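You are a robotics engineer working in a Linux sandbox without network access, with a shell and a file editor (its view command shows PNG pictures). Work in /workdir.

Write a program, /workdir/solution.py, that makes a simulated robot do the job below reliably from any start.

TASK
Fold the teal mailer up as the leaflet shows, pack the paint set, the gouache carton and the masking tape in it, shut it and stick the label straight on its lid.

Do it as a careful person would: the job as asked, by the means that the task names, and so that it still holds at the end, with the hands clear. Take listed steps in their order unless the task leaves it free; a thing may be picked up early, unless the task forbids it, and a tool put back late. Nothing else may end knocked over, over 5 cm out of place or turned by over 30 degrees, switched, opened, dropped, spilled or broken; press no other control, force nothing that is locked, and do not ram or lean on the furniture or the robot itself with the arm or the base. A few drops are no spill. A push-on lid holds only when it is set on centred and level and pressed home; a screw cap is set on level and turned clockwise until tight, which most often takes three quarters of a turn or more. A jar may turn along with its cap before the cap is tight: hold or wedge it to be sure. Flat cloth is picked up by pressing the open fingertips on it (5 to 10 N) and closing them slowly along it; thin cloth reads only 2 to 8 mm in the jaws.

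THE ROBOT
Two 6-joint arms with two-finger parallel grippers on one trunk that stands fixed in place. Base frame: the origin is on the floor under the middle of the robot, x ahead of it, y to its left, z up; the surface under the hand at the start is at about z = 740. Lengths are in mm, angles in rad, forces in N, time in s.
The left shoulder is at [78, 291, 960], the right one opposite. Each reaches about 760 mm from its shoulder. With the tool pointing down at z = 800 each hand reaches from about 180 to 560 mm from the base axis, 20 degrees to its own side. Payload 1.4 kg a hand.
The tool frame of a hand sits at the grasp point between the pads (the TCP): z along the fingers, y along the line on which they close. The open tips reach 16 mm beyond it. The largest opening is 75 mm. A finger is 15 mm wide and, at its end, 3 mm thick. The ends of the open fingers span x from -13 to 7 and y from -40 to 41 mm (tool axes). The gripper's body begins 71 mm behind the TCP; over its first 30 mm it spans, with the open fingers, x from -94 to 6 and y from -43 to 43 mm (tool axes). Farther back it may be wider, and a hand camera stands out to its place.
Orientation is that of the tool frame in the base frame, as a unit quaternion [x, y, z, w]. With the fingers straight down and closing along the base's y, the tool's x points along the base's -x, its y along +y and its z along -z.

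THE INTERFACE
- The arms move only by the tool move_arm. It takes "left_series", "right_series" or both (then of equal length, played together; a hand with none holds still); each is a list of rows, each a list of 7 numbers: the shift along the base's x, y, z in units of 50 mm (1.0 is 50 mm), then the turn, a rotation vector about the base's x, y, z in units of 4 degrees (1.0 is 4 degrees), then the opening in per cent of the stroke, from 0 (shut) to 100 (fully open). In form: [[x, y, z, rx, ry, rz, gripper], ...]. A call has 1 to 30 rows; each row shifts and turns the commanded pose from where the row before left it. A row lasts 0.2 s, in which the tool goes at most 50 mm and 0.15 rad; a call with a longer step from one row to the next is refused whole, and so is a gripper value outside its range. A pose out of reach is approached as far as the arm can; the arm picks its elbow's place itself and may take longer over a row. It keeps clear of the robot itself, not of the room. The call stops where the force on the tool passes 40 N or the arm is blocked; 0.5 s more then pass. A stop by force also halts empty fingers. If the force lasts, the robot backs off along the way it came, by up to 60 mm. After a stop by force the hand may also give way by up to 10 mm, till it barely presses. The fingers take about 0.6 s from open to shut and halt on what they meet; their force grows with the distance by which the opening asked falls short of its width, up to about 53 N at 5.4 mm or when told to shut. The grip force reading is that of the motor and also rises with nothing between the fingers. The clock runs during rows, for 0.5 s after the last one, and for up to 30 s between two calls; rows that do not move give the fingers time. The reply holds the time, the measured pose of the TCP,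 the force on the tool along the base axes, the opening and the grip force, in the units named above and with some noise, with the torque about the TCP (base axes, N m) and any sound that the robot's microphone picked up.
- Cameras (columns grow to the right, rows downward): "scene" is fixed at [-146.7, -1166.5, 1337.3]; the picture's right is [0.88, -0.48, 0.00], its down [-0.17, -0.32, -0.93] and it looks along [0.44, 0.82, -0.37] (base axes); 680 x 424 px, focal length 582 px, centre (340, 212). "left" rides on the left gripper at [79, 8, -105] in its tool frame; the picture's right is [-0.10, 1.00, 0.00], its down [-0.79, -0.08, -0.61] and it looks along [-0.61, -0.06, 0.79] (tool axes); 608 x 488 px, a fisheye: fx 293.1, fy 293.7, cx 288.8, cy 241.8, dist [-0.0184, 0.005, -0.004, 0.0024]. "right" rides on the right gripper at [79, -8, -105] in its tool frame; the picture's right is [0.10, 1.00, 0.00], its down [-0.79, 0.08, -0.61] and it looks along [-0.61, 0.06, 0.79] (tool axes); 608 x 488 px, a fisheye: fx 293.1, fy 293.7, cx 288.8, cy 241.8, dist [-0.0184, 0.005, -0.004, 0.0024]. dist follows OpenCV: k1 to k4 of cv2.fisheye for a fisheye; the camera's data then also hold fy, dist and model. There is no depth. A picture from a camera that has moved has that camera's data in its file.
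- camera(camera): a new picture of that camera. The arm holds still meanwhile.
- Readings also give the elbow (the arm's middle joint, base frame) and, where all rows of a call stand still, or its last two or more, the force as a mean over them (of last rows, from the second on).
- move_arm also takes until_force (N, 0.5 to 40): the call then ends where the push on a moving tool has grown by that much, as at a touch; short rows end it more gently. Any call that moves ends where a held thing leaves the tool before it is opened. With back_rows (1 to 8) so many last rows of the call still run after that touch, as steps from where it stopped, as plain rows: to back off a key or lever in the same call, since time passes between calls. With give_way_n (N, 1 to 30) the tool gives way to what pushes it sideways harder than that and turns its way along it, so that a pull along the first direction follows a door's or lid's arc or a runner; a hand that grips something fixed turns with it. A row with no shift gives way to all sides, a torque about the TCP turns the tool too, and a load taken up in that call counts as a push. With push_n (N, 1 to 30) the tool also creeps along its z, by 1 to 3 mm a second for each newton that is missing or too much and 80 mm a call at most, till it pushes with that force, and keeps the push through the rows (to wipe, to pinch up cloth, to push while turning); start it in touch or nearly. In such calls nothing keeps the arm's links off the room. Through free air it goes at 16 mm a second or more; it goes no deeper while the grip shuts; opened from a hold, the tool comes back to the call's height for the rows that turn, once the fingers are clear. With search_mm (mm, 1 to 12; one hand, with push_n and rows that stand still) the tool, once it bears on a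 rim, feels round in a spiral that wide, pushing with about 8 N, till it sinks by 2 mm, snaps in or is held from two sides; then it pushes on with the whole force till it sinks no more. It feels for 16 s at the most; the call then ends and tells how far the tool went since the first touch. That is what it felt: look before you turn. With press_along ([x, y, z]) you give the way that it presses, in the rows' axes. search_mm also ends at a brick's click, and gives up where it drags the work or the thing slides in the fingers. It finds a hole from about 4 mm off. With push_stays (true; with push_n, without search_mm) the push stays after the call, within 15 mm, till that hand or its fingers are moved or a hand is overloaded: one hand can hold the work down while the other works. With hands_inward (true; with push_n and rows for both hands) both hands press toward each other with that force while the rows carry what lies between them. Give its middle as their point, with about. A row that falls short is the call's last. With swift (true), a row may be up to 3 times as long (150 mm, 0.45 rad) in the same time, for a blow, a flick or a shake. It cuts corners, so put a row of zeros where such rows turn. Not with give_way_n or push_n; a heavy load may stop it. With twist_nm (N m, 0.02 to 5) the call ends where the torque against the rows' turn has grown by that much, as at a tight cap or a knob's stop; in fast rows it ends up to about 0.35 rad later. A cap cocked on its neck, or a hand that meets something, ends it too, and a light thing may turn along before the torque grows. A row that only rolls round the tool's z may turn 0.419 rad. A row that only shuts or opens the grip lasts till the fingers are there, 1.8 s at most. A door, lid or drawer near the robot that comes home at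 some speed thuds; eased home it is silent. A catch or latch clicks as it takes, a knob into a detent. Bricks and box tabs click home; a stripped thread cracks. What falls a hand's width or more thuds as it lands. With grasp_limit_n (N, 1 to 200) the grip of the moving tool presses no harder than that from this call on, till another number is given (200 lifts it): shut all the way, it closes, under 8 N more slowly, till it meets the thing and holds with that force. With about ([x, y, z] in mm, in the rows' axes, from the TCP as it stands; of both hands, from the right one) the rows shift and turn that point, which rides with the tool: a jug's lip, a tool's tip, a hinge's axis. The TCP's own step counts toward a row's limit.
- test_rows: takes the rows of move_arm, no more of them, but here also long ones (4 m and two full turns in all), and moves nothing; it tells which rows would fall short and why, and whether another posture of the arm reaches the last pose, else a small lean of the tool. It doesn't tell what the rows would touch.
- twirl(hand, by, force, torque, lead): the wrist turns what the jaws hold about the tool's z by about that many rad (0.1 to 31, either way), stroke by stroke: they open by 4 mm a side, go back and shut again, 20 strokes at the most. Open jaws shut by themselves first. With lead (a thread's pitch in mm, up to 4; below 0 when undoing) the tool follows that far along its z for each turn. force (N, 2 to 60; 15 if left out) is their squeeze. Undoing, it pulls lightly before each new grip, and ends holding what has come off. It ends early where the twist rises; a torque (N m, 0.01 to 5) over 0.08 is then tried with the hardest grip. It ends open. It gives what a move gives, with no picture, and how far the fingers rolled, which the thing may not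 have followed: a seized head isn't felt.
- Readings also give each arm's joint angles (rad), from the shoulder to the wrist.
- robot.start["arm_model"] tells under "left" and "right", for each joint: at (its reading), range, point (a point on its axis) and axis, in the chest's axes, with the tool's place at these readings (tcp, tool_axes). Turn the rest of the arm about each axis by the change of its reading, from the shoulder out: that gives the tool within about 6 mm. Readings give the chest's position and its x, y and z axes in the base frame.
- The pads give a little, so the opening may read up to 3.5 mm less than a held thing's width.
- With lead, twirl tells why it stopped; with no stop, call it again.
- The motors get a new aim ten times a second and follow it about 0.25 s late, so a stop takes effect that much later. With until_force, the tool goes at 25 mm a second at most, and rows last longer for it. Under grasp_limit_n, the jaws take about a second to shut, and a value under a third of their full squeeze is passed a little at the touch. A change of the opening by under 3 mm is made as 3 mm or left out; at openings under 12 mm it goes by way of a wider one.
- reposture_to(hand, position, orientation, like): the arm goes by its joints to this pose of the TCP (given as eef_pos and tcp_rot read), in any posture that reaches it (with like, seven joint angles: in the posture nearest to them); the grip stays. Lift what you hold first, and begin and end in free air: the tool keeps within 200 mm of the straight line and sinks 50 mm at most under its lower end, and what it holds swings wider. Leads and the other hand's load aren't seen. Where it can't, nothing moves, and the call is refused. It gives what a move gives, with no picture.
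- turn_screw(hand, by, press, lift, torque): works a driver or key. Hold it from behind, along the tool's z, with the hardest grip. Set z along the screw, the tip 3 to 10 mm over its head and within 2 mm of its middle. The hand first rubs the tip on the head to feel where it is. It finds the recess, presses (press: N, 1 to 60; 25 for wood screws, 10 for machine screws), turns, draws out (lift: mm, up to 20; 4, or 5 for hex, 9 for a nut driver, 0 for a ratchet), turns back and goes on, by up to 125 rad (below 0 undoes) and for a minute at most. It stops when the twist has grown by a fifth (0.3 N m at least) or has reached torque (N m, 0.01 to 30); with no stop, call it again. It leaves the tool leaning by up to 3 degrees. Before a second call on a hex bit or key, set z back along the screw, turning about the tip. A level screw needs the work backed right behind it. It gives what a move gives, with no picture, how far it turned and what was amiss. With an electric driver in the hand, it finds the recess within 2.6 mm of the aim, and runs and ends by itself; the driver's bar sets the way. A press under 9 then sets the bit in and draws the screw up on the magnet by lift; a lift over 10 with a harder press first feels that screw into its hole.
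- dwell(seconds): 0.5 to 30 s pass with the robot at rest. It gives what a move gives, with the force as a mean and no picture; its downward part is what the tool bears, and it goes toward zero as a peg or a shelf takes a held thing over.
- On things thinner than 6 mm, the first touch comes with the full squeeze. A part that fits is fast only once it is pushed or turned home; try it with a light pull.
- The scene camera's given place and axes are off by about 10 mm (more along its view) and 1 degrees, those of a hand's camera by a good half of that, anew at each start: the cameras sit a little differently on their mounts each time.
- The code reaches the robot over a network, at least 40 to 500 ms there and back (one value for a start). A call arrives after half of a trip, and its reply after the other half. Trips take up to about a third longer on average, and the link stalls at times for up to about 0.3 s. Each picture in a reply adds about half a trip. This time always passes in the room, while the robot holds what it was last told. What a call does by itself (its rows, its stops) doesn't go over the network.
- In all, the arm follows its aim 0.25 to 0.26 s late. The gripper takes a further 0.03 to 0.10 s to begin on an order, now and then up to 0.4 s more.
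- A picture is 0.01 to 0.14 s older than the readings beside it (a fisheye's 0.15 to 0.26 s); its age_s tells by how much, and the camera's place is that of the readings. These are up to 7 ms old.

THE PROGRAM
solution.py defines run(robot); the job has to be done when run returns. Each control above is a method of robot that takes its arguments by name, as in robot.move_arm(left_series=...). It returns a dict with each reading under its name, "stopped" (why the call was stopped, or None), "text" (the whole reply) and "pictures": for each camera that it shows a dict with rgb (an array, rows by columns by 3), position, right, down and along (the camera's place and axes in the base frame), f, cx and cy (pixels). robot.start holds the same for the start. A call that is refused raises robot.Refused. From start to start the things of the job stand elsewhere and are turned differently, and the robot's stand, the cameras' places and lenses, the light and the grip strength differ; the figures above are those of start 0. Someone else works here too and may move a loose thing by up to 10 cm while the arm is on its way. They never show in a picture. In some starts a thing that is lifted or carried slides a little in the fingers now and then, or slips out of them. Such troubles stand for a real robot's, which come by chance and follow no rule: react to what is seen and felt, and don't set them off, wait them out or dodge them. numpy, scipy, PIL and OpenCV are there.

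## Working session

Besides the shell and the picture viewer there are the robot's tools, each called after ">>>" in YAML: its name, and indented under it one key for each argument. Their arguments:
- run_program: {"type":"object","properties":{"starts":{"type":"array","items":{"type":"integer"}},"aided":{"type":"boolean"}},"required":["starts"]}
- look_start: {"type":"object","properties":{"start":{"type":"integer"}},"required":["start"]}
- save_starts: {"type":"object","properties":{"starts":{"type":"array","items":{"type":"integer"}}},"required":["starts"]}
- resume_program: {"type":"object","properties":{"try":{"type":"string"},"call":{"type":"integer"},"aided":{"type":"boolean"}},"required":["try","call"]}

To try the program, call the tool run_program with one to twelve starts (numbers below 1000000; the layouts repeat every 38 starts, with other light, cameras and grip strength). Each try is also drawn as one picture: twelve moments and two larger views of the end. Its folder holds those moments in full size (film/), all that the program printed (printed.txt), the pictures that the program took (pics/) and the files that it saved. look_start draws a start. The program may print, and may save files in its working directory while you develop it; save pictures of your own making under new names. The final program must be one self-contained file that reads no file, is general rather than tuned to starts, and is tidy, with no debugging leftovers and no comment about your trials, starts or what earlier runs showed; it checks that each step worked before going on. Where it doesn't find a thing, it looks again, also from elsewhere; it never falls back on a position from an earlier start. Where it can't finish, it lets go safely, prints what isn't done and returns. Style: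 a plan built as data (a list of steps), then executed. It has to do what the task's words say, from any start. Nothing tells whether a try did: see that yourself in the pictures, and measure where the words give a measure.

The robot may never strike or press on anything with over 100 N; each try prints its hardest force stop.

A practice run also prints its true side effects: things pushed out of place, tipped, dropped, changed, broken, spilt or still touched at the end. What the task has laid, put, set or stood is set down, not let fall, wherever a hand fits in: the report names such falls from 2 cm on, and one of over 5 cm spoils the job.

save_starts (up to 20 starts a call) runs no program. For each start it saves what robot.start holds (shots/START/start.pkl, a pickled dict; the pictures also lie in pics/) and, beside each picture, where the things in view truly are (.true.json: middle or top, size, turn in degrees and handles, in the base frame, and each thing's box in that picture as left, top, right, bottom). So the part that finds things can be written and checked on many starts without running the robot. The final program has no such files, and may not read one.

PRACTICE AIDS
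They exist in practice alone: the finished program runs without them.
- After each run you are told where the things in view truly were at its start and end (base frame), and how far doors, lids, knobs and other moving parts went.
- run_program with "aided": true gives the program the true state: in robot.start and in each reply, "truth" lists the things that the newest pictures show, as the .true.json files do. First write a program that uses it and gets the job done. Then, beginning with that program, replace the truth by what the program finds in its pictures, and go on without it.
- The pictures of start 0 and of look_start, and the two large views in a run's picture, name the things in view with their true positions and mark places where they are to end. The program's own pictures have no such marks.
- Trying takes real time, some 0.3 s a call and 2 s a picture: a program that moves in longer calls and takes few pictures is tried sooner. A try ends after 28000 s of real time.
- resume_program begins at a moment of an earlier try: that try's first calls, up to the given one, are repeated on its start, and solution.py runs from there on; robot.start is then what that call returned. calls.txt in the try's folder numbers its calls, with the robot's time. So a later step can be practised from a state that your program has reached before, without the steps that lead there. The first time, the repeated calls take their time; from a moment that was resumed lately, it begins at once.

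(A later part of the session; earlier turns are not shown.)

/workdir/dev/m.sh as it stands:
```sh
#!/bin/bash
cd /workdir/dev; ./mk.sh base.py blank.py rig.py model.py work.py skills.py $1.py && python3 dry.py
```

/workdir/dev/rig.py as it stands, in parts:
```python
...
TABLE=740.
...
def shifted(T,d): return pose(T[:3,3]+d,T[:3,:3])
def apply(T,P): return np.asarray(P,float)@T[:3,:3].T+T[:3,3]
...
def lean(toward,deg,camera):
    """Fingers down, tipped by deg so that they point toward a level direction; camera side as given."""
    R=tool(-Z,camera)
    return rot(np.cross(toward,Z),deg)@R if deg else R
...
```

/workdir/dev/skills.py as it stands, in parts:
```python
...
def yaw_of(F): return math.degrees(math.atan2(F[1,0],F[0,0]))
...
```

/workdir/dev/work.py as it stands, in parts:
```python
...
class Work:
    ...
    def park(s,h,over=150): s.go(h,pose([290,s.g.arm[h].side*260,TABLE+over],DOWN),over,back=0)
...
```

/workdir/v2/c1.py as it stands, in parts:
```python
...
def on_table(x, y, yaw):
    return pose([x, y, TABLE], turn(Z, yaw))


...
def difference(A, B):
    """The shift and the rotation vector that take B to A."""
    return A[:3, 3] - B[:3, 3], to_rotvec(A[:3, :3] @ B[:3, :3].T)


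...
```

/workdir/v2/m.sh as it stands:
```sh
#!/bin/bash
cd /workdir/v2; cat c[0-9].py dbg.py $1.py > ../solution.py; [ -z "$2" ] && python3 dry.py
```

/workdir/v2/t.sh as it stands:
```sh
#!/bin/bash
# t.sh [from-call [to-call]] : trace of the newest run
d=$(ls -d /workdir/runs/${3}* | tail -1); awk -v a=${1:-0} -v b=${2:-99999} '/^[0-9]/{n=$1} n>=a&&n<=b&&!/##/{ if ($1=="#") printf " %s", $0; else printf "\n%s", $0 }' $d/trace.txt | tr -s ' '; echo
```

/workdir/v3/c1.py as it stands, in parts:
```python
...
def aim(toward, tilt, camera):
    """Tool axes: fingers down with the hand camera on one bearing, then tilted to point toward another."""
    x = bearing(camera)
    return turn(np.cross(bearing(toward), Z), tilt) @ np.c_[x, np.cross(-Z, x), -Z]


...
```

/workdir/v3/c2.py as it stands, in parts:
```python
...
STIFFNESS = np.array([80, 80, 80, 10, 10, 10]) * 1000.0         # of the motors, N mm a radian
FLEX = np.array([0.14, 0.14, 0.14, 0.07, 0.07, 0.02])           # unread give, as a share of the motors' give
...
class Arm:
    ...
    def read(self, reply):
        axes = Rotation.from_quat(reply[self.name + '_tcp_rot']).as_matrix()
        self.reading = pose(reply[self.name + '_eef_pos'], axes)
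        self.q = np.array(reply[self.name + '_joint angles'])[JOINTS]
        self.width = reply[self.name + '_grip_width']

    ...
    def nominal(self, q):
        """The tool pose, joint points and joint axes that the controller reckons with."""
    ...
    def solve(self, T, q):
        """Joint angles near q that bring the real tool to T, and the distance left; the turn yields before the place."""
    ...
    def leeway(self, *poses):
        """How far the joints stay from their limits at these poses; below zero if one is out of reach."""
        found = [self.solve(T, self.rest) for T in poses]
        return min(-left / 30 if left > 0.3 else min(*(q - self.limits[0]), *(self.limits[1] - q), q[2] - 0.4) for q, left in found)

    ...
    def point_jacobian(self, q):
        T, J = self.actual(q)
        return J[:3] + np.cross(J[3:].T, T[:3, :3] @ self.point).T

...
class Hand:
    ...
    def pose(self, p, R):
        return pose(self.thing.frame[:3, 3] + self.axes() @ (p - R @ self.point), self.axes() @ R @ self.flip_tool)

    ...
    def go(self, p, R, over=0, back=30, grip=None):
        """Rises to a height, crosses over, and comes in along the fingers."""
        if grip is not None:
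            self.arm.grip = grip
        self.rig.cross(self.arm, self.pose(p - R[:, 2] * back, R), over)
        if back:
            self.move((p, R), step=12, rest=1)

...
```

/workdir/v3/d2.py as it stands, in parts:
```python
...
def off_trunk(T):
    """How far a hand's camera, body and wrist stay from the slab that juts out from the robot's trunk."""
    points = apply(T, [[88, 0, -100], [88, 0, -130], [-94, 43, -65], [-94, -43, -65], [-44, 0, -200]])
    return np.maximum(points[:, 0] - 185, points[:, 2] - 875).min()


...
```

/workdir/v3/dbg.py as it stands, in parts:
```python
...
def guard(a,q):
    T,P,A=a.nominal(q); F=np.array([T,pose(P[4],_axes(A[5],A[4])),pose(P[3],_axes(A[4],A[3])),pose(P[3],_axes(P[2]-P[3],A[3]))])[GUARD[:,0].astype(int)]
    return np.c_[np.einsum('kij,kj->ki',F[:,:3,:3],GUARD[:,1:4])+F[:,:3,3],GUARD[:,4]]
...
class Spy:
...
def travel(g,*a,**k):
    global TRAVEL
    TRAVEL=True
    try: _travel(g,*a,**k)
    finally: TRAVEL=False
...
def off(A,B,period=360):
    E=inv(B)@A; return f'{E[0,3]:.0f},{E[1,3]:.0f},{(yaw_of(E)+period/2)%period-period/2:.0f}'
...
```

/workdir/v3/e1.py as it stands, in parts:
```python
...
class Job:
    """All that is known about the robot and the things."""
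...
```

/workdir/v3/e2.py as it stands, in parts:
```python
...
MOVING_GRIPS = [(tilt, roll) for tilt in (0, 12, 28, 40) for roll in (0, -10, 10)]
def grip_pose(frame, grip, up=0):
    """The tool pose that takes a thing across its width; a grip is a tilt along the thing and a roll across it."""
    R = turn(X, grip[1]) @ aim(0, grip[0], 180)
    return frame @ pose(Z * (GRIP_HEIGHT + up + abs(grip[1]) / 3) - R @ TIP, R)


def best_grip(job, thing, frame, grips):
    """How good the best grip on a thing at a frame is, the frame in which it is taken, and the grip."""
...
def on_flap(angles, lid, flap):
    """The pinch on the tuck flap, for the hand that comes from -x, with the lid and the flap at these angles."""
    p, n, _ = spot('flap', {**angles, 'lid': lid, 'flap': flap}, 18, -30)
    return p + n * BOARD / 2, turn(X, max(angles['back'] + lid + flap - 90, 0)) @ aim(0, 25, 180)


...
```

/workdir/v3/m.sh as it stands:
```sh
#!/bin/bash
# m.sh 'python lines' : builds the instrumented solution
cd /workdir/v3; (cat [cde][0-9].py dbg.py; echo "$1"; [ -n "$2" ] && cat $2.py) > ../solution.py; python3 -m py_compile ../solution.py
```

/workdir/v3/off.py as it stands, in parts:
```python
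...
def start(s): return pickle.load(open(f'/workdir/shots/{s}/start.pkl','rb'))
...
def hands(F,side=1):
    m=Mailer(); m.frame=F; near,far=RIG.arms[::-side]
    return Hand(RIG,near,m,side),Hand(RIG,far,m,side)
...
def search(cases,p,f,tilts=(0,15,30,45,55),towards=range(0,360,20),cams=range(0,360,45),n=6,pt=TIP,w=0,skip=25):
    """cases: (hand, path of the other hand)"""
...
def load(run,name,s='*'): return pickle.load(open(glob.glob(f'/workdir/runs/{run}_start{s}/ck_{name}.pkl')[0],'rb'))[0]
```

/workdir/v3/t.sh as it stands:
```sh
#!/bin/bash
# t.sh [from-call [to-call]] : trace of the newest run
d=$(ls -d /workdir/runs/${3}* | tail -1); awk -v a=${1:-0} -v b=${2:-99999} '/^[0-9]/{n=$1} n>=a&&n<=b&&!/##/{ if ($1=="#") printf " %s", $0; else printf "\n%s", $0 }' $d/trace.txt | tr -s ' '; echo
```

```bash
cd /workdir/v3; sed -n 120,164p c1.py; cat off.py; cat dry.py | head -80; cat f.sh p.py drypatch.py
```

```text
def lean(inward, forward):
    """Tool axes with the camera toward -y, pointing toward -x and toward +y by these angles."""
    return turn(Y, inward) @ aim(90, forward, 270)


class Picture:
    """A hand camera's picture, with its fisheye lens and its pose."""

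    def __init__(self, data):
        self.rgb = data['rgb']
        self.focal = np.array([data['f'], data['fy']])
        self.centre = np.array([data['cx'], data['cy']])
        self.fisheye = np.array(data['dist'])
        axes = np.c_[data['right'], data['down'], data['along']]
        self.pose = pose(data['position'], Rotation.from_matrix(axes).as_matrix())

    def stretch(self, angle):
        return np.polyval(np.r_[self.fisheye[::-1], 1], np.minimum(angle ** 2, 2.5))

    def project(self, points, T=None):
        T = self.pose if T is None else T
        p = (np.asarray(points, float) - T[:3, 3]) @ T[:3, :3]
        r = norm(p[..., :2], axis=-1, keepdims=True) + 1e-9
        angle = np.arctan2(r, p[..., 2:])
        return p[..., :2] / r * angle * self.stretch(angle) * self.focal + self.centre

    def rays(self, pixels, T=None):
        x = (np.asarray(pixels, float) - self.centre) / self.focal
        angle = r = norm(x, axis=-1, keepdims=True) + 1e-9
        for _ in range(5):
            angle = r / self.stretch(angle)
        return np.concatenate([x / r * np.sin(angle), np.cos(angle)], -1) @ (self.pose if T is None else T)[:3, :3].T

    def on_level(self, pixels, z):
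        """Where the rays through these pixels meet the height z."""
        rays = self.rays(pixels)
        return self.pose[:3, 3] + rays * (z - self.pose[2, 3]) / rays[..., 2:]

    def sample(self, pixels):
        """Colours at a two-dimensional array of pixels; black outside the picture."""
        uv = np.asarray(pixels, np.float32)
        return cv2.remap(self.rgb.astype(np.float32), uv[..., 0], uv[..., 1], cv2.INTER_LINEAR)


import glob,pickle,json,sys,time,os
os.makedirs('/tmp/dry',exist_ok=True); os.chdir('/tmp/dry')
for _f in sorted(glob.glob('/workdir/v3/[cde][0-9].py'))+['/workdir/v3/dbg.py']: exec(compile(open(_f).read(),_f,'exec'))
def start(s): return pickle.load(open(f'/workdir/shots/{s}/start.pkl','rb'))
def truth(s):
    T={}
    for c in ('scene','left','right'):
        for t in json.load(open(f'/workdir/shots/{s}/pics/000_{c}.true.json'))['things']: T[t['name']]=t
    return T
def sheet(ims,n,fn='/tmp/m.png'):
    H=max(i.shape[0] for i in ims); W=max(i.shape[1] for i in ims)
    ims=[cv2.copyMakeBorder(np.ascontiguousarray(i),0,H-i.shape[0],0,W-i.shape[1],0) for i in ims]
    while len(ims)%n: ims.append(ims[0]*0)
    cv2.imwrite(fn,np.vstack([np.hstack(ims[i:i+n]) for i in range(0,len(ims),n)])[...,::-1])
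import itertools
ST=start(13); RIG=Rig(type('R',(),{'start':ST}))
def hands(F,side=1):
    m=Mailer(); m.frame=F; near,far=RIG.arms[::-side]
    return Hand(RIG,near,m,side),Hand(RIG,far,m,side)
def st(h,p,R,f=(0,0,0),pt=TIP,w=0,q=None):
    """margin, balls, guard, body gap, tool pose in the (mirrored) mailer frame, q"""
    a=h.arm; h.work_with(pt); T=h.pose(np.array(p,float),R); q,e=a.solve(T,a.rest if q is None else q)
    qc=q+a.point_jacobian(q).T@(h.axes()@np.array(f,float))*(1+FLEX)/STIFFNESS
    m=-e/100 if e>1 else min(min((x-a.limits[0]).min(),(a.limits[1]-x).min(),x[2]-.45) for x in (q,qc))
    B=balls(a,qc); body=np.where(B[:,2]-B[:,3]<860,B[:,0]-B[:,3]-168,99).min()
    return dict(m=m,B=balls(a,q),G=guard(a,qc),body=body,T=pose(np.array(p,float)-R@pt,R),q=q,w=w)
def cl(s,A,skip=25):
    c=clear(s['T'],s['w'],A,skip,99); return min([(v,k) for k,v in c.items()]+[(99,'')])
def path(h,stops):
    """stops: (angles,p,R,f,pt,w)"""
    out=[]; q=None
    for A,*x in stops: s=st(h,*x,q=q); q=s['q']; s['A']=A; out.append(s)
    return out
def report(P,skip=25): return dict(m=round(min(s['m'] for s in P),2),body=round(min(s['body'] for s in P)),cl=[cl(s,s['A'],skip) for s in P])
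def pair(s,P): return min(apart(s['T'],s['w'],x['T'],x['w']) for x in P),min(gap(s['G'],x['G']) for x in P)
def search(cases,p,f,tilts=(0,15,30,45,55),towards=range(0,360,20),cams=range(0,360,45),n=6,pt=TIP,w=0,skip=25):
    """cases: (hand, path of the other hand)"""
    out=[]
    for tilt in tilts:
        for to in (towards if tilt else [0]):
            for cam in cams:
                R=aim(to,tilt,to+cam); s=dict(T=pose(np.array(p,float)-R@pt,R),w=w)
                c=min(cl(s,x['A'],skip) for x in cases[0][1][::2]+cases[0][1][-1:])
                if c[0]<3: continue
                r=[]
                for h,P in cases:
                    s=st(h,p,R,f,pt,w); r.append((s['m'],s['body'],*pair(s,P)))
                    if s['m']<.08: break
                r=np.min(r,0)
                if r[0]>=.08: out.append((min(r[1]+10,r[2],r[3],c[0]+8,40)+10*min(r[0],.5),(to,tilt,(to+cam)%360),r.round(2).tolist(),c))
    for x in sorted(out,key=lambda x:-x[0])[:n]: print(round(x[0]),x[1],'m%.2f body%.0f gap%.0f guard%.0f'%tuple(x[2]),x[3])
def face(name,A,x,r,off=-3):
    """a point off the outer face of a panel (flat coordinates) and its normal"""
    P=panel_pose(name,A); return apply(P,[x,r,off]),P[:3,2]
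def pics(run,s='*'):
    out=pickle.load(open(glob.glob(f'/workdir/runs/{run}_start{s}/pics.pkl')[0],'rb'))
    for d in out: d['p']=Picture.__new__(Picture); d['p'].__dict__.update(d['data'])
    for d in out:
        if d['p'].rgb.ndim<3: d['p'].rgb=cv2.imdecode(d['p'].rgb,1)[...,::-1].copy()
    return out
def load(run,name,s='*'): return pickle.load(open(glob.glob(f'/workdir/runs/{run}_start{s}/ck_{name}.pkl')[0],'rb'))[0]
"""Kinematic dry run of ../solution.py on a layout"""
import sys,os,pickle,json,glob,numpy as np
S=int(sys.argv[1]); src=open('/workdir/solution.py').read(); ns={'__name__':'solx','S':S}
os.makedirs(f'/tmp/dry/{S}',exist_ok=True); os.chdir(f'/tmp/dry/{S}')
exec(compile(src,'/workdir/solution.py','exec'),ns); ns['DRY']=True
Rot=ns['Rotation']; st=pickle.load(open(f'/workdir/shots/{S}/start.pkl','rb')); st.pop('truth',None)
ns['TRUE']={t['name']:t for c in ('scene','left','right') for t in json.load(open(f'/workdir/shots/{S}/pics/000_{c}.true.json'))['things']}
def callers():
    f,out=sys._getframe(),{}
    while f: out.setdefault(f.f_code.co_name,f.f_locals); f=f.f_back
    return out
class Mock:
    start=st; t=0; held={}
    def bind(s,job): s.g=job.rig
    def reply(s):
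        r=dict(time=round(s.t,1),stopped=None,text='',truth=[],pictures=st['pictures']); C=callers(); r['text']='click'*('roll_wall' in C)
        for a in s.g.arms:
            h=a.name; q=a.target+a.bend*(1 if 'peel_label' in C else ns['FLEX']/(1+ns['FLEX'])); T=a.nominal(q)[0]
            r[h+'_eef_pos']=T[:3,3]; r[h+'_tcp_rot']=Rot.from_matrix(T[:3,:3]).as_quat(); r[h+'_joint angles']=np.insert(q,2,0)
            if a.grip>0: s.held[h]=0
            elif 'pinch' in C and C['pinch']['self'].arm is a and 'go' not in C: s.held[h]=np.mean(C['pinch']['widths'])
            elif 'pick' in C and h=='left': s.held[h]=C['pick']['thing'].size[1]-1
            elif 'hold_back_ear' in C: s.held[h]=2.5
            r[h+'_grip_width']=max(a.grip,s.held.get(h,0)); r[h+'_force']=[0,0,0]; r[h+'_grip_force']=0; r[h+'_ft_torque']=[0,0,0]
        return r
    def move_arm(s,left_series=None,right_series=None,**kw):
        s.t+=.7+.2*len(left_series or right_series); return s.reply()
    def camera(s,camera): return s.reply()
    class Refused(Exception): pass
    def reposture_to(s,**k): return s.reply()
    def dwell(s,seconds): return s.reply()
exec(open('/workdir/v3/drypatch.py').read(),ns)
ns['run'](Mock())
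#!/bin/bash
# the end views of the newest run -> /tmp/m.png
d=$(ls -d /workdir/runs/${1}* | tail -1); python3 -c "
import cv2
im=cv2.imread('$d/film.png'); cv2.imwrite('/tmp/m.png',im[600:])"
import sys
exec(open('/workdir/v3/off.py').read())
run=sys.argv[1]; P=pics(run); sel=eval(sys.argv[2]) if len(sys.argv)>2 else range(len(P))
crop=eval(sys.argv[3]) if len(sys.argv)>3 else None
ims=[P[i]['p'].rgb for i in sel]
if crop: ims=[cv2.resize(i[crop[1]:crop[3],crop[0]:crop[2]],None,fx=crop[4],fy=crop[4],interpolation=cv2.INTER_CUBIC) for i in ims]
sheet(ims,min(len(ims),int(sys.argv[4]) if len(sys.argv)>4 else 2)); print([P[i]['call'] for i in sel])
def _cal(job):
    job.mailer.frame=tframe(TRUE['teal mailer']); job.calibrated=True
    for t in [*job.goods.values(),job.label]: t.frame=shifted(tframe(TRUE[t.name]),Z*75*(t is job.label))
PLAN[0]=PLAN[0]._replace(act=_cal)
Mailer.locate=lambda *a:True
def spy(*a): return True
def find_thing(*a): return np.eye(4) if hasattr(JOB,'stuck') else None
def _stick(job): stick_label(job); job.stuck=True
PLAN[-1]=PLAN[-1]._replace(act=_stick)
_room=Room.__init__
def _r(s,pictures,loose,feeder):
    fs=[f for f in sorted(glob.glob('/workdir/runs/*/ck_2.0.pkl')) if int(f.split('/')[-2].split('start')[1])%38==S]
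    if fs:
        j=pickle.load(open(fs[-1],'rb'))[0]; s.__dict__.update(j.room.__dict__); JOB.mailer.frame=j.mailer.frame; JOB.label.frame=j.label.frame
        for n in j.goods: JOB.goods[n].frame=j.goods[n].frame
    elif os.path.exists(f'/workdir/runs/126_start{S}'):
        P=[]
        for d in pickle.load(open(f'/workdir/runs/126_start{S}/pics.pkl','rb'))[-6:]: P.append(Picture.__new__(Picture)); P[-1].__dict__.update(d['data'])
        _room(s,P,loose,feeder)
    else: s.edge=200; s.clear=Clearance((FLOOR_PLAN[...,0]>640)|covered_by(feeder))
Room.__init__=_r
def label_error(*a): return np.eye(4)
```

```bash
cd /workdir/v3; ./t.sh 54 100 138_start33 | cut -c1-180 | head -30; echo; ./t.sh 54 130 138_start25 | sed 's/# STEP.*//' | cut -c1-180 | head -60; cat ../runs/138_start25/printed.txt | cut -c1-400
```

```text
54 L 468,-342,278 e2,-3,3 w0 | # SPY gouac 1,-0,-0 # SPY paint -1,-1,-1 # SPY maski -0,2,-0 # STEP2 set the goods out of the way @=(394,-16,741,136,0) # ACT 2 set_aside
56 L 338,-80,71 e1,2,0 w75 | # SPY maski 1,-1,0
58 L 338,-81,65 e0,0,0 w75 | STOP a move was cut short: out of reach
59 L 338,-80,65 e-0,1,0 w75 | 
60 L 338,-80,65 e-0,1,0 w75 | 
61 L 327,-85,121 e-2,-1,2 w75 | 
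62 L 329,-166,205 e-0,-1,-0 w75 | 
64 R -127,311,205 e-1,-1,0 w0 | 
65 R -127,311,205 e-1,-1,0 w25 | 
66 R -127,311,260 e-1,-1,0 w25 | 
67 R -126,311,204 e0,-1,-1 w25 | # ACT 2 set_aside
68 L 337,-83,69 e0,1,-1 w75 | # SPY maski -2,-1,0
70 L 337,-82,65 e0,0,0 w75 | STOP a move was cut short: out of reach
71 L 338,-82,66 e0,0,0 w75 | 
72 L 338,-82,66 e0,0,0 w75 | 
73 L 334,-93,120 e-1,-1,1 w75 | 
74 L 328,-166,206 e-1,-1,1 w75 | 
76 R -126,311,204 e0,-1,-1 w25 | 
77 R -127,311,204 e-0,-1,-1 w50 | 
78 R -127,310,260 e-0,-2,-0 w50 | 
79 R -127,311,204 e-0,-1,-1 w50 | # ACT 2 set_aside
80 L 335,-81,70 e-0,-0,-0 w75 | # SPY maski 1,-1,0
82 L 335,-81,66 e0,0,0 w75 | STOP a move was cut short: out of reach
83 L 336,-80,65 e0,0,-1 w75 | 
84 L 336,-80,65 e0,0,-1 w75 | 
85 L 323,-84,120 e-3,-1,0 w75 | 
86 L 328,-167,205 e-1,-2,-0 w75 | 
88 R -127,311,204 e-0,-1,-1 w50 | 
89 R -127,311,204 e-0,-1,-1 w75 | 


54 L -248,741,276 e-1,2,0 w0 | # SPY gouac 2,-4,1 # SPY paint -10,4,1 # SPY maski -4,7,-0 
56 L -178,248,69 e1,-1,2 w74 | # SPY paint 4,-2,1
58 L -177,234,67 e-1,1,0 w74 | # SPY paint 2,-3,-0
60 L -181,236,37 e-3,2,2 w74 | 
61 L -179,235,10 e-1,1,3 w74 | 
62 L -180,236,8 e-2,2,1 w54 | 
63 L -178,236,57 e0,2,-0 w54 | 
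64 L -49,604,63 e2,1,1 w54 | 
65 L -51,604,19 e-0,1,0 w54 | 
66 L -53,604,8 e-2,0,1 f0,0,-1 w54 | 
67 L -52,605,9 e-1,1,2 w70 | 
68 L -51,604,64 e0,0,2 w70 | # SPY paint -1,2,0 # ACT 2 set_aside
70 L -93,502,68 e-1,-1,1 w75 | # SPY gouac -1,-1,1
72 L -93,497,33 e-4,-3,-2 w52 | 
73 L -91,498,9 e-1,-1,2 w52 | 
74 L -92,498,7 e-2,-1,0 w28 | 
75 L -92,499,59 e-2,-0,2 w28 | 
76 L -168,565,65 e-3,4,3 w28 | 
77 L -167,564,20 e-2,3,1 w28 | 
78 L -168,563,7 e-3,2,0 f0,0,-1 w28 | 
79 L -167,563,9 e-2,2,2 w44 | 
80 L -166,564,63 e-1,3,1 w44 | # SPY gouac 0,-2,1 # ACT 2 set_aside
82 L 24,413,70 e-0,-2,3 w74 | # SPY maski -0,1,-0
84 L 27,408,38 e0,-1,3 w74 | 
85 L 28,407,10 e2,-1,3 w74 | 
86 L 27,408,7 e0,-0,0 w49 | 
87 L 28,407,59 e2,-2,2 w45 | 
88 L 29,409,61 e0,0,0 w12 | STOP a move was cut short: stopped in row 1 (left hand): the held thing left the tool; the commanded pose is now the measured one
89 L 25,409,59 e-4,-0,-2 w0 | 
90 L 27,409,60 e-2,-1,-1 w37 | 
91 L 27,410,118 e-1,1,2 w37 | 
92 L -232,515,207 e-6,-4,2 w37 | 
94 R -101,-130,203 e-0,0,-1 w0 | 
95 R -100,-130,203 e0,0,-1 w25 | 
96 R -100,-130,259 e1,1,-1 w25 | 
97 R -102,-128,202 e-1,1,-3 w25 | # ACT 2 set_aside
99 L 23,407,67 e-4,-1,0 w75 | # SPY maski -1,1,0
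101 L 25,409,36 e-2,-1,1 w75 | 
102 L 27,409,9 e-1,-1,2 w75 | 
103 L 27,409,6 e-1,-1,-1 w48 | 
104 L 27,409,57 e-1,-2,0 w48 | 
105 L -27,690,65 e-0,1,3 w48 | 
106 L -29,689,20 e-2,-1,1 w48 | 
107 L -29,690,7 e-2,1,-0 f0,0,-1 w48 | 
108 L -27,690,9 e-0,1,2 w64 | heard: thud
109 L -27,691,62 e0,1,0 w64 | 
111 L -170,317,273 e-5,1,-2 w0 | 
113 L -215,531,277 e3,1,2 w0 | 
115 L -249,743,276 e-1,4,1 w0 | 
117 L -120,662,256 e1,1,1 w0 | 
119 L -72,447,255 e-3,0,-1 w0 | 
121 L -35,280,255 e0,-0,-0 w0 | 
123 L -35,280,255 e0,-0,-0 w0 | 
124 L -36,279,253 e-0,-1,-2 w25 | 
125 L -36,279,253 e-0,-1,-2 w25 | 
126 L -225,518,203 e1,-1,-2 w25 | 
127 R -101,-129,202 e-1,1,-3 w25 | 
128 R -101,-129,202 e-1,0,-3 w50 | 
129 R -100,-129,260 e0,-0,0 w50 | 
0@0 1@41 set the goods out of the way: a move was cut short: stopped in row 1 (left hand): the held thing left the tool; the commanded pose is now the measured one
set the goods out of the way: not to be seen: masking tape
2@54x4 3@130 4@144 raise the back wall: the pad slid off the edge
5@177x2 6@235 7@248 8@267 9@286 10@327x0 11@327 12@364x0 13@364 14@376 15@401 fold the tuck flap: a move was cut short: out of reach
the left hand is not free: a move was cut short: out of reach
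fold the tuck flap: the left jaws shut to 1.6 mm
the left hand is not free: a move was cut short: out of reach
16@426x2 FAILED fold the tuck flap
END 464 t1050 fr=91 FEl=90 Wl=94 Ol=89 Tl=83 ba=91 Il=96 BEl=90 FEr=90 li=2 Wr=94 BEr=90 Or=90 Tr=82 Ir=98 @=(447,-5,742,-84,0) paint=-383,55,65,z10,t0 gouac=-380,-69,65,z11,t0 maski=-482,107,-62,z-731,t0 label=520,-56,31,z75,t0
```

```bash
cd /workdir/v3; cat ../runs/138_start0/printed.txt | cut -c1-400;  ./t.sh 54 240 138_start0 | sed 's/# STEP.*//' | cut -c1-150 | grep -v '| *$' | head -70
```

```text
0@0 1@41 set the goods out of the way: a move was cut short: stopped in row 14 (left hand): the held thing left the tool; the commanded pose is now the measured one
2@54x3 3@97x4 raise the front wall: the pad slid off the edge
raise the front wall: a move was cut short: stopped in row 1 (right hand): the arm was blocked; the commanded pose is now the measured one
4@147x2 FAILED raise the front wall
END 194 t493 fr=10 Ol=-1 @=(383,-21,741,-1,0) paint=12,393,-17,z10,t0 gouac=132,394,-20,z11,t0 maski=256,231,26,z9,t0 label=138,-429,-79,z75,t0

54 L -376,-528,276 e2,-1,1 w0 | # SPY gouac 7,4,-0 # SPY paint 10,4,-1 # SPY maski -1,12,0 
56 L -173,-235,67 e2,3,-0 w75 | # SPY paint 3,-4,-0
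66 L -310,-338,62 e-1,-0,0 w70 | # SPY paint 3,4,1 # ACT 2 set_aside
68 L -268,-194,68 e1,1,1 w75 | # SPY gouac 3,-2,0
74 L -355,-230,62 e0,0,0 w1 | STOP a move was cut short: stopped in row 14 (left hand): the held thing left the tool; the commanded pose is now the me
83 R 328,2,206 e0,1,1 w25 | # ACT 2 set_aside
85 L -267,-186,68 e1,2,1 w75 | # SPY gouac 3,1,-0
87 L -339,-218,69 e0,-0,2 w75 | # SPY gouac 4,3,0
97 L -384,-243,62 e-1,1,-0 w44 | # SPY gouac 2,2,-0 
100 R 186,61,202 e-3,1,0 w0 | # SEE -0,-1,0 # ACT 3 carry_blank
105 L -133,-54,10 e14,8,7 f3,1,-2 w0 R 144,63,1 e-3,1,1 f-3,-1,-2 w0 | @=(474,-77,742,-127,0)
106 L -55,-171,8 e7,38,8 f2,3,-2 w0 R 113,52,1 e20,-19,0 f-2,-3,-2 w0 | @=(408,-41,742,-100,0)
107 L -50,-187,8 e5,43,8 f1,3,-2 w0 R 64,56,2 e4,-13,0 f-1,-3,-2 w0 | @=(414,-16,742,-89,0)
108 L -51,-189,8 e7,40,8 f1,3,-2 w0 R 65,51,1 e-12,-10,0 f-1,-3,-2 w0 | @=(411,-14,742,-90,0)
109 L -51,-189,8 e8,35,8 f2,3,-2 w0 R 71,49,2 e-21,-8,2 f-2,-3,-2 w0 | @=(408,-15,742,-91,0)
110 L -65,-222,51 e1,2,1 w0 R 95,86,50 e-1,0,-1 w0 | @=(403,-7,742,-92,0)
112 R 185,-26,201 e-0,-1,-0 w0 | # SEE 2,1,-0 # ACT 3 carry_blank
117 L -142,60,5 e5,-2,4 f3,-1,-2 w0 R 152,-69,2 e5,-7,2 f-3,1,-2 w0 | @=(402,-14,742,-91,0)
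118 L -131,-56,4 e-1,20,4 f3,1,-2 w0 R 168,36,1 e6,-15,1 f-3,-1,-2 w0 | @=(394,-27,741,-52,0)
119 L -125,-75,4 e-1,19,4 f3,2,-2 w0 R 164,46,2 e11,-18,1 f-3,-2,-2 w0 | @=(388,-28,742,-46,0)
120 L -125,-76,4 e2,17,4 f3,2,-2 w0 R 161,51,1 e12,-17,0 f-3,-2,-2 w0 | @=(390,-26,742,-45,0)
121 L -147,-78,51 e-1,-0,1 w0 R 180,56,50 e2,3,-0 w0 | @=(391,-26,742,-45,0)
123 R 114,-148,201 e1,1,-0 w0 | # SEE 1,-0,-1 # ACT 3 carry_blank
128 L -86,217,4 e-2,-3,3 f2,-3,-2 w0 R 148,-58,2 e1,4,2 f-2,3,-2 w0 | @=(391,-26,742,-46,0)
129 L -185,110,5 e32,13,5 f3,-0,-2 w0 R 133,56,7 e-12,-5,4 f-3,0,-2 w0 | @=(377,-49,742,-12,0)
130 L -192,90,5 e35,11,5 f3,-0,-2 w0 R 127,65,7 e-9,-3,4 f-3,0,-2 w0 | @=(376,-54,742,-9,0)
131 L -194,92,5 e37,7,5 f3,-0,-2 w0 R 121,68,8 e-12,2,4 f-3,0,-2 w0 | @=(373,-53,742,-9,0)
132 L -195,92,5 e36,5,5 f3,-0,-2 w0 R 119,67,8 e-14,6,5 f-3,0,-2 w0 | @=(371,-53,742,-9,0)
133 L -232,96,52 e1,-1,2 w0 R 163,64,53 e2,1,-0 w0 | @=(374,-55,742,-9,0)
135 R -26,-184,203 e-0,1,1 w0 | # SEE -1,-0,-0 # ACT 3 carry_blank
140 L -89,220,3 e-5,-0,3 f2,-3,-2 w0 R 146,-57,3 e-1,5,1 f-2,3,-2 w0 | @=(371,-53,742,-9,0)
141 L -88,227,4 e15,-11,4 f3,-2,-2 w0 R 159,-38,4 e-9,-31,1 f-3,2,-2 w0 | @=(380,-45,742,-7,0)
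142 L -106,239,4 e11,-8,4 f3,-2,-2 w0 R 174,13,6 e2,-13,2 f-3,2,-2 w0 | Or=1 @=(394,-19,742,1,0)
143 L -109,239,3 e4,-5,3 f3,-2,-2 w0 R 170,10,5 e6,3,2 f-3,2,-2 w0 | Or=0 @=(390,-20,742,1,0)
144 L -109,238,3 e-4,-4,3 f3,-2,-2 w0 R 162,-0,5 e2,8,2 f-3,2,-2 w0 | Wl=1 @=(383,-23,742,-1,0)
145 L -114,247,52 e2,-1,2 w0 R 182,-17,52 e1,-2,-1 w0 | Wl=0 @=(383,-23,742,-2,0)
147 R -26,-185,202 e-0,0,1 w0 | # SEE 1,-2,0 
150 L -28,39,36 e-2,-2,3 w0 | Ol=-1
152 L -24,16,9 e2,-2,6 f0,-5,-25 w0 | @=(383,-23,741,-1,0)
156 R -26,-111,5 e-0,-0,-0 f0,14,1 w46 | fr=5
157 R -27,-111,7 e-1,-1,-3 f0,14,-0 w46 | fr=8
158 R -26,-110,14 e-0,-1,-2 f0,14,-0 w46 | fr=14
159 R -17,-47,28 e9,60,7 f0,15,-1 w45 | fr=0
165 L -24,18,8 e2,-0,5 w0 | @=(383,-23,742,-1,0)
166 L -22,11,19 e4,-7,16 w25 | @=(384,-22,741,-1,0)
167 L -27,60,39 e-1,0,1 w25 | @=(383,-21,742,-1,0)
169 R -21,-187,201 e2,-1,-0 w0 | # SEE -1,0,-1 # ACT 4 raise_front
173 L -25,17,10 e1,-1,7 f-0,-5,-25 w0 | @=(383,-21,741,-1,0)
177 R -26,-111,6 e0,-0,1 f0,14,1 w47 | fr=6
178 R -26,-111,8 e0,-1,-3 f0,14,-1 w47 | fr=8
179 R -27,-109,13 e-1,-0,-3 f0,14,-1 w47 | fr=13
180 R -26,-108,18 e-0,-1,-3 f0,15,-1 w47 | fr=19
181 R -26,-106,23 e0,-0,-3 f0,15,-1 w47 | fr=25
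182 R -24,-83,33 e0,0,0 w46 | fr=10 STOP a move was cut short: stopped in row 1 (right hand): the arm was blocked; the commanded pose is now the measu
193 R -22,-185,201 e1,1,-0 w0 | # SEE -1,-0,-0
```

```bash
cd /workdir/v3; cat > x1.py <<'E'
def rows_to(a,Ts,grip=100):
    out=[]; A=a.sent
    for T in Ts:
        d,w=difference(T,A); A=T; out.append([float(v) for v in (*d/50,*np.degrees(w)/4,grip)])
    return out
def run(robot):
    global SPY,JOB
    SPY=Spy(robot); JOB=Job(SPY); g=JOB.rig; a=g.left
    J=pickle.load(open('/workdir/runs/138_start33/ck_2.0.pkl','rb'))[0]; t=J.goods['masking tape']
    m,F,grip=best_grip(J,t,t.frame,MOVING_GRIPS); print(m,F[:3,3],yaw_of(F),grip,off_trunk(grip_pose(F,grip)))
    g.travel(a,[grip_pose(F,grip,120)])
    print(robot.test_rows(left_series=rows_to(a,[grip_pose(F,grip,z) for z in (80,60,50,40,20,0)]))['text'][:900])
    J=pickle.load(open('/workdir/runs/138_start11/ck_16.0.pkl','rb'))[0]; JOB.mailer=J.mailer; J.mailer.frame=on_table(385,0,-82)
    holder,hand=JOB.hands(-1); A=dict(J.mailer.angles,back=90) if 0 else {**J.mailer.angles,'back':90}
    JOB.park(a); JOB.park(g.right)
    T=holder.pose(np.array([90,-33,40.]),lean(1,31)); g.travel(a,[shifted(T,Z*60)])
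    def cmd(f):
        q=a.solve(T,a.rest)[0]; return a.nominal(q+a.point_jacobian(q).T@(-f*Z)*(1+FLEX)/STIFFNESS)[0]
    print(robot.test_rows(left_series=rows_to(a,[cmd(f) for f in (0,3,6,10,15)],0))['text'][:900])
    hand.go(*on_flap(A,-8,8),back=0,grip=0)
    print(robot.test_rows(left_series=rows_to(a,[cmd(f) for f in (0,3,6,10,15)],0))['text'][:900])
    for f in 0,10: print(cmd(f)[:3,3],apply(cmd(f),[[88,0,-100],[88,0,-130]]))
E
./m.sh '' x1
```

```text
(no output)
```

>>> run_program:
  starts: [33]
  aided: true

```text
start 33: the program ran to its end; ended at 20 s after 8 calls; force stops 0; side effects: none; picture: runs/139_start33/film.png
truly, at the start (base frame, mm): teal mailer middle [394.0, -16.0, 741.0], turned 136.0 degrees; paint set middle [321.0, 427.0, 750.0], turned -54.0 degrees; teal mailer inside top [391.0, -19.0, 743.0], turned 136.0 degrees; gouache carton middle [379.0, 329.0, 751.0], turned -147.0 degrees; masking tape middle [209.0, 277.0, 749.0], turned 74.0 degrees; label middle [456.0, -259.0, 815.0], turned -112.0 degrees; teal mailer back wall middle [335.0, -76.0, 741.0], turned to -0.0 degrees (shut 90.0, open 0.0); teal mailer lid middle [278.0, -135.0, 741.0], turned to -0.0 degrees (shut 90.0, open 0.0); teal mailer right back ear middle [254.0, 5.0, 741.0], turned to 0.0 degrees (shut 90.0, open 0.0); teal mailer right lid wing middle [204.0, -65.0, 741.0], turned to 0.0 degrees (shut 90.0, open 0.0); teal mailer left back ear middle [418.0, -155.0, 741.0], turned to 0.0 degrees (shut 90.0, open 0.0); teal mailer left lid wing middle [350.0, -207.0, 741.0], turned to 0.0 degrees (shut 90.0, open 0.0); teal mailer right outer wall middle [307.0, 68.0, 741.0], turned to -0.0 degrees (shut 90.0, open 0.0);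 teal mailer tuck flap middle [223.0, -192.0, 741.0], turned to -0.0 degrees (shut 90.0, open 0.0); teal mailer left outer wall middle [481.0, -100.0, 741.0], turned to -0.0 degrees (shut 90.0, open 0.0); teal mailer right wall top middle [285.0, 90.0, 741.0], turned to 0.0 degrees (shut 90.0, open 0.0)
truly, at the end (base frame, mm): teal mailer middle [394.0, -16.0, 741.0], turned 136.0 degrees; paint set middle [321.0, 427.0, 750.0], turned -54.0 degrees; teal mailer inside top [391.0, -19.0, 743.0], turned 136.0 degrees; gouache carton middle [379.0, 329.0, 751.0], turned -147.0 degrees; masking tape middle [209.0, 277.0, 749.0], turned 74.0 degrees; label middle [456.0, -259.0, 815.0], turned -112.0 degrees; teal mailer right outer wall middle [307.0, 68.0, 741.0], turned to -0.0 degrees (shut 90.0, open 0.0); teal mailer right front ear middle [369.0, 123.0, 741.0], turned to -0.0 degrees (shut 90.0, open 0.0); teal mailer right wall top middle [285.0, 90.0, 741.0], turned to 0.0 degrees (shut 90.0, open 0.0); teal mailer right inner wall middle [263.0, 111.0, 741.0], turned to 0.0 degrees (shut 90.0, open 0.0); teal mailer right back ear middle [254.0, 5.0, 741.0], turned to 0.0 degrees (shut 90.0, open 0.0); teal mailer front wall middle [452.0, 44.0, 741.0], turned to 0.0 degrees (shut 90.0, open 0.0); teal mailer back wall middle [335.0, -76.0, 741.0], turned to -0.0 degrees (shut 90.0, open 0.0); teal mailer left front ear middle [534.0, -37.0, 741.0], turned to -0.0 degrees (shut 90.0, open 0.0); teal mailer left outer wall middle [481.0, -100.0, 741.0], turned to -0.0 degrees (shut 90.0, open 0.0); teal mailer left wall top middle [503.0, -122.0, 741.0], turned to 0.0 degrees (shut 90.0, open 0.0)
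truly, parts that move: teal mailer back wall turns from 90 (shut) to 0 (open) degrees: -0 at the start, -0 to -0 on the way, -0 at the end; teal mailer lid turns from 90 (shut) to 0 (open) degrees: -0 at the start, -0 to -0 on the way, -0 at the end; teal mailer right back ear turns from 90 (shut) to 0 (open) degrees: 0 at the start, 0 to 0 on the way, 0 at the end; teal mailer right lid wing turns from 90 (shut) to 0 (open) degrees: 0 at the start, 0 to 0 on the way, 0 at the end; teal mailer left back ear turns from 90 (shut) to 0 (open) degrees: 0 at the start, 0 to 0 on the way, 0 at the end; teal mailer left lid wing turns from 90 (shut) to 0 (open) degrees: 0 at the start, 0 to 0 on the way, 0 at the end; teal mailer right outer wall turns from 90 (shut) to 0 (open) degrees: -0 at the start, -0 to -0 on the way, -0 at the end; teal mailer tuck flap turns from 90 (shut) to 0 (open) degrees: -0 at the start, -0 to -0 on the way, -0 at the end
0.1773569756754438 [207.5 274.9 740. ] 60.185862813299686 (0, 10) -4.877824647951542
left hand would fall short: row 4, 5, 6 (row 4: the arm would meet the robot's body; short by 6.0 mm and 0.0 rad; no clear posture reaches the last pose from here; it does with the tool turned by [-0.227, 0.122, 0.052] rad about the base axes)
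left hand would fall short: row 4, 5 (row 4: the arm would meet the robot's body; short by 7.0 mm and 0.017 rad; no clear posture reaches the last pose from here; it does with the tool turned by [-0.192, 0.175, -0.052] rad about the base axes)
left hand would fall short: row 4, 5 (row 4: the arm would meet the robot's body; short by 7.0 mm and 0.017 rad; no clear posture reaches the last pose from here; it does with the tool turned by [-0.192, 0.175, -0.052] rad about the base axes)
[335.3  78.8 798.4] [[208.8  62.5 836.6]
 [192.9  61.3 862.1]]
[303.  100.6 771.8] [[182.4  82.6 825.4]
 [170.1  79.5 852.6]]
```

```bash
cd /workdir/v3; cat > x1.py <<'E'
def rows_to(a,Ts,grip=100):
    out=[]; A=a.sent
    for T in Ts:
        d,w=difference(T,A); A=T; out.append([float(v) for v in (*d/50,*np.degrees(w)/4,grip)])
    return out
def run(robot):
    global SPY,JOB
    SPY=Spy(robot); JOB=Job(SPY); g=JOB.rig; a=g.left; JOB.park(g.right); rng=np.random.default_rng(int(robot.start['left_eef_pos'][0]*10)); out=[]
    g.travel(a,[pose([350,250,880],aim(0,10,180))]); t0=time.time()
    while len(out)<350:
        y=rng.uniform(-40,560); z=TABLE+rng.choice([22,rng.uniform(20,150)]); R=aim(rng.uniform(-100,100),rng.choice([0,rng.uniform(0,50)]),180+rng.uniform(-130,130))
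        Ts=[pose([x,y,z],R) for x in np.linspace(350,147,30)]
        if a.leeway(Ts[0])<0.05: continue
        try: t=robot.test_rows(left_series=rows_to(a,Ts))['text']
        except robot.Refused as e: t='REF '+str(e)
        out.append((Ts,t))
    pickle.dump(out,open('guard.pkl','wb'))
E
./m.sh '' x1
```

```text
(no output)
```

>>> run_program:
  starts: [13]
  aided: true

```text
start 13: the program ran to its end; ended at 83 s after 352 calls; force stops 0; side effects: none; picture: runs/140_start13/film.png
truly, at the start (base frame, mm): teal mailer middle [388.0, -89.0, 741.0], turned -87.0 degrees; paint set middle [575.0, 148.0, 750.0], turned 70.0 degrees; teal mailer inside top [392.0, -88.0, 743.0], turned -87.0 degrees; gouache carton middle [302.0, 331.0, 751.0], turned -3.0 degrees; masking tape middle [435.0, 272.0, 749.0], turned -115.0 degrees; label middle [300.0, -432.0, 815.0], turned -77.0 degrees; teal mailer right outer wall middle [394.0, -209.0, 741.0], turned to -0.0 degrees (shut 90.0, open 0.0); teal mailer right front ear middle [311.0, -208.0, 741.0], turned to -0.0 degrees (shut 90.0, open 0.0); teal mailer right wall top middle [396.0, -240.0, 741.0], turned to 0.0 degrees (shut 90.0, open 0.0); teal mailer front wall middle [304.0, -93.0, 741.0], turned to 0.0 degrees (shut 90.0, open 0.0); teal mailer right inner wall middle [398.0, -271.0, 741.0], turned to 0.0 degrees (shut 90.0, open 0.0); teal mailer right back ear middle [476.0, -199.0, 741.0], turned to 0.0 degrees (shut 90.0, open 0.0); teal mailer back wall middle [472.0, -84.0, 741.0], turned to -0.0 degrees (shut 90.0, open 0.0); teal mailer left front ear middle [299.0, 22.0, 741.0], turned to -0.0 degrees (shut 90.0, open 0.0); teal mailer left outer wall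 middle [381.0, 32.0, 741.0], turned to -0.0 degrees (shut 90.0, open 0.0); teal mailer right lid wing middle [561.0, -181.0, 741.0], turned to 0.0 degrees (shut 90.0, open 0.0)
truly, at the end (base frame, mm): teal mailer middle [388.0, -89.0, 741.0], turned -87.0 degrees; paint set middle [575.0, 148.0, 750.0], turned 70.0 degrees; teal mailer inside top [392.0, -88.0, 743.0], turned -87.0 degrees; gouache carton middle [302.0, 331.0, 751.0], turned -3.0 degrees; masking tape middle [435.0, 272.0, 749.0], turned -115.0 degrees; label middle [300.0, -432.0, 815.0], turned -77.0 degrees; teal mailer left inner wall middle [378.0, 93.0, 741.0], turned to 0.0 degrees (shut 90.0, open 0.0); label feeder middle [349.0, -421.0, 777.0], turned -77.0 degrees; teal mailer left wall top middle [380.0, 63.0, 741.0], turned to 0.0 degrees (shut 90.0, open 0.0); teal mailer right front ear middle [311.0, -208.0, 741.0], turned to -0.0 degrees (shut 90.0, open 0.0); teal mailer left outer wall middle [381.0, 32.0, 741.0], turned to -0.0 degrees (shut 90.0, open 0.0); teal mailer right inner wall middle [398.0, -271.0, 741.0], turned to 0.0 degrees (shut 90.0, open 0.0); teal mailer right wall top middle [396.0, -240.0, 741.0], turned to 0.0 degrees (shut 90.0, open 0.0); teal mailer left front ear middle [299.0, 22.0, 741.0], turned to -0.0 degrees (shut 90.0, open 0.0); teal mailer right outer wall middle [394.0, -209.0, 741.0], turned to -0.0 degrees (shut 90.0, open 0.0); teal mailer left back ear middle [464.0, 30.0, 741.0], turned to 0.0 degrees (shut 90.0, open 0.0)
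truly, parts that move: teal mailer right outer wall turns from 90 (shut) to 0 (open) degrees: -0 at the start, -0 to -0 on the way, -0 at the end; teal mailer right front ear turns from 90 (shut) to 0 (open) degrees: -0 at the start, -0 to -0 on the way, -0 at the end; teal mailer right wall top turns from 90 (shut) to 0 (open) degrees: 0 at the start, 0 to 0 on the way, 0 at the end; teal mailer front wall turns from 90 (shut) to 0 (open) degrees: 0 at the start, 0 to 0 on the way, 0 at the end; teal mailer right inner wall turns from 90 (shut) to 0 (open) degrees: 0 at the start, 0 to 0 on the way, 0 at the end; teal mailer right back ear turns from 90 (shut) to 0 (open) degrees: 0 at the start, 0 to 0 on the way, 0 at the end; teal mailer back wall turns from 90 (shut) to 0 (open) degrees: -0 at the start, -0 to -0 on the way, -0 at the end; teal mailer left front ear turns from 90 (shut) to 0 (open) degrees: -0 at the start, -0 to -0 on the way, -0 at the end
```

```bash
cd /workdir/v3; cat > /tmp/a.py <<'E'
exec(open('/workdir/v3/off.py').read())
import collections
D=pickle.load(open('/workdir/runs/140_start13/guard.pkl','rb')); C=collections.Counter(); hit=[]; free=[]
for Ts,t in D:
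    m=re.search(r'\(row (\d+): ([^;]*);',t); C[m[2] if m else t[:40]]+=1
    k=int(m[1])-1 if m else 30
    if m and 'body' in m[2] and k>0: hit.append(Ts[k])
    if k>0: free.append(Ts[k-1])
print(C,len(hit))
pickle.dump((hit,free),open('/tmp/hit.pkl','wb'))
a=RIG.left
for T in sorted(hit,key=lambda T:T[1,3])[::4]:
    q=a.solve(T,a.rest)[0]; G=guard(a,q); c=apply(T,[91,0,-118]); i=np.argmin(np.maximum(G[:,0]-G[:,3]-150,G[:,2]-G[:,3]-840))
    print(T[:3,3].round(),'cam',c.round(),i,G[i].round(),round(off_trunk(T)))
E
python3 /tmp/a.py
```

```text
Counter({"the arm would meet the robot's body": 281, 'every row is in reach': 45, 'joint 6 at its end (1 is at the shoulder)': 16, 'joint 3 at its end (1 is at the shoulder)': 8}) 281
[175. -39. 762.] cam [ 85. -23. 880.] 3 [174. -72. 828.   9.] -13
[231. -30. 762.] cam [165.  73. 846.] 8 [167.  69. 850.   7.] -17
[308. -19. 762.] cam [178. -65. 819.] 8 [181. -70. 826.   7.] -11
[224. -11. 762.] cam [209.  53. 896.] 6 [ 190. -119.  835.    8.] 0
[266.  -7. 784.] cam [318.  76. 896.] 6 [186. -50. 880.   8.] -10
[182.  -0. 762.] cam [ 95.  27. 880.] 3 [178. -32. 826.   9.] -13
[203.   8. 762.] cam [141. -59. 880.] 2 [186.  24. 825.   9.] -13
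[224.  19. 811.] cam [209. 145. 889.] 3 [196.  30. 871.   9.] 25
[224.  25. 761.] cam [182. 142. 842.] 8 [184. 138. 844.   7.] -4
[217.  33. 804.] cam [198. 122. 922.] 3 [192.  21. 867.   9.] 9
[259.  40. 762.] cam [311. 115. 880.] 6 [181. -11. 854.   8.] -15
[231.  48. 762.] cam [196. 122. 887.] 6 [183. -54. 832.   8.] -3
[203.  53. 762.] cam [138. 117. 880.] 3 [187.  28. 825.   9.] -13
[182.  72. 858.] cam [104.  25. 976.] 0 [189.  66. 856.   8.] 55
[203.  77. 824.] cam [172. 219. 859.] 8 [176. 215. 861.   7.] -13
[294.  93. 762.] cam [170.  98. 845.] 8 [173.  95. 848.   7.] -17
[238. 104. 872.] cam [191. 226. 943.] 3 [181. 122. 893.   9.] 15
[217. 121. 762.] cam [171.  54. 887.] 2 [195. 140. 820.   9.] -7
[245. 128. 776.] cam [199. 159. 914.] 6 [172.  23. 796.   8.] -11
[231. 135. 760.] cam [226. 273. 818.] 6 [183. 102. 875.   8.] -8
[217. 142. 762.] cam [180.  58. 880.] 8 [182.  57. 883.   7.] -4
[245. 147. 762.] cam [160.  84. 867.] 8 [162.  82. 870.   7.] -22
[217. 155. 810.] cam [212. 246. 928.] 3 [191. 149. 871.   9.] 0
[301. 162. 762.] cam [271. 286. 838.] 7 [180. 185. 877.  34.] 4
[231. 165. 762.] cam [189. 142. 903.] 7 [214. 279. 884.  34.] 11
[224. 175. 762.] cam [196.  78. 872.] 2 [197. 177. 821.   9.] 11
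[245. 178. 762.] cam [231. 210. 907.] 6 [161.  86. 793.   8.] -25
[252. 188. 762.] cam [288. 272. 880.] 6 [186. 123. 850.   8.] -9
[168. 198. 856.] cam [ 77. 206. 974.] 0 [174. 192. 851.   8.] 73
[259. 201. 762.] cam [307. 278. 880.] 6 [184. 147. 850.   8.] -12
[217. 208. 762.] cam [189. 294. 880.] 8 [191. 293. 881.   7.] 5
[245. 221. 762.] cam [276. 307. 880.] 6 [183. 153. 850.   8.] -13
[217. 228. 762.] cam [147. 157. 872.] 8 [150. 156. 873.   7.] -20
[189. 231. 762.] cam [ 98. 231. 880.] 9 [143. 230. 880.   7.] -13
[224. 237. 787.] cam [225. 146. 905.] 5 [191. 325. 859.   7.] -5
[217. 240. 762.] cam [183. 325. 880.] 8 [185. 324. 881.   7.] -1
[210. 249. 829.] cam [179. 163. 947.] 2 [187. 260. 889.   9.] 19
[210. 255. 844.] cam [164. 232. 984.] 3 [190. 202. 879.   9.] 40
[322. 267. 762.] cam [253. 352. 863.] 7 [196. 223. 864.  34.] 13
[203. 270. 762.] cam [133. 212. 880.] 2 [190. 293. 821.   9.] -13
[210. 271. 762.] cam [153. 200. 880.] 9 [182. 234. 880.   7.] -13
[224. 283. 762.] cam [147. 226. 876.] 9 [176. 261. 876.   7.] -16
[273. 287. 828.] cam [148. 359. 867.] 8 [153. 358. 869.   7.] -20
[224. 299. 826.] cam [253. 213. 944.] 2 [200. 292. 886.   9.] 16
[231. 310. 788.] cam [241. 220. 906.] 5 [189. 395. 861.   7.] -7
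[196. 313. 762.] cam [107. 330. 880.] 9 [151. 322. 880.   7.] -13
[203. 320. 762.] cam [137. 263. 883.] 2 [186. 346. 819.   9.] -10
[217. 327. 762.] cam [188. 413. 880.] 8 [190. 413. 881.   7.] 4
[210. 330. 868.] cam [ 176.  273. 1001.] 1 [190. 430. 899.  11.] 11
[252. 338. 762.] cam [289. 255. 880.] 5 [186. 406. 834.   7.] -11
[259. 343. 783.] cam [293. 395. 919.] 6 [186. 266. 851.   8.] -10
[231. 348. 762.] cam [142. 456. 813.] 8 [145. 458. 815.   7.] -45
[196. 352. 762.] cam [106. 322. 877.] 8 [109. 323. 877.   7.] -16
[168. 356. 881.] cam [ 99. 415. 999.] 0 [171. 352. 877.   8.] 71
[217. 363. 810.] cam [217. 272. 928.] 2 [192. 367. 870.   9.] 0
[196. 370. 820.] cam [ 97. 348. 930.] 2 [191. 397. 881.   9.] 37
[224. 372. 762.] cam [228. 463. 880.] 6 [185. 290. 849.   8.] -8
[280. 383. 842.] cam [282. 287. 956.] 5 [178. 426. 883.   7.] -5
[203. 390. 850.] cam [171. 305. 968.] 0 [211. 394. 846.   8.] 40
[210. 406. 762.] cam [147. 472. 880.] 9 [179. 442. 881.   7.] -13
[196. 414. 852.] cam [136. 364. 979.] 0 [204. 415. 848.   8.] 29
[196. 421. 765.] cam [157. 339. 883.] 2 [174. 437. 825.   9.] -10
[161. 428. 762.] cam [ 71. 418. 880.] 2 [162. 459. 822.   9.] -13
[147. 439. 841.] cam [ 93. 366. 959.] 0 [154. 443. 836.   8.] 31
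[161. 447. 762.] cam [ 92. 388. 880.] 2 [146. 472. 822.   9.] -13
[161. 456. 762.] cam [ 68. 441. 878.] 2 [161. 484. 823.   9.] -15
[161. 461. 813.] cam [ 63. 444. 924.] 0 [168. 461. 809.   8.] 31
[154. 468. 762.] cam [ 66. 445. 880.] 2 [151. 498. 822.   9.] -13
[224. 483. 762.] cam [215. 364. 852.] 5 [118. 521. 803.   7.] -73
[147. 498. 762.] cam [ 49. 503. 874.] 3 [146. 473. 822.   9.] -19
[238. 556. 762.] cam [178. 438. 830.] 5 [177. 631. 840.   7.] -13
```

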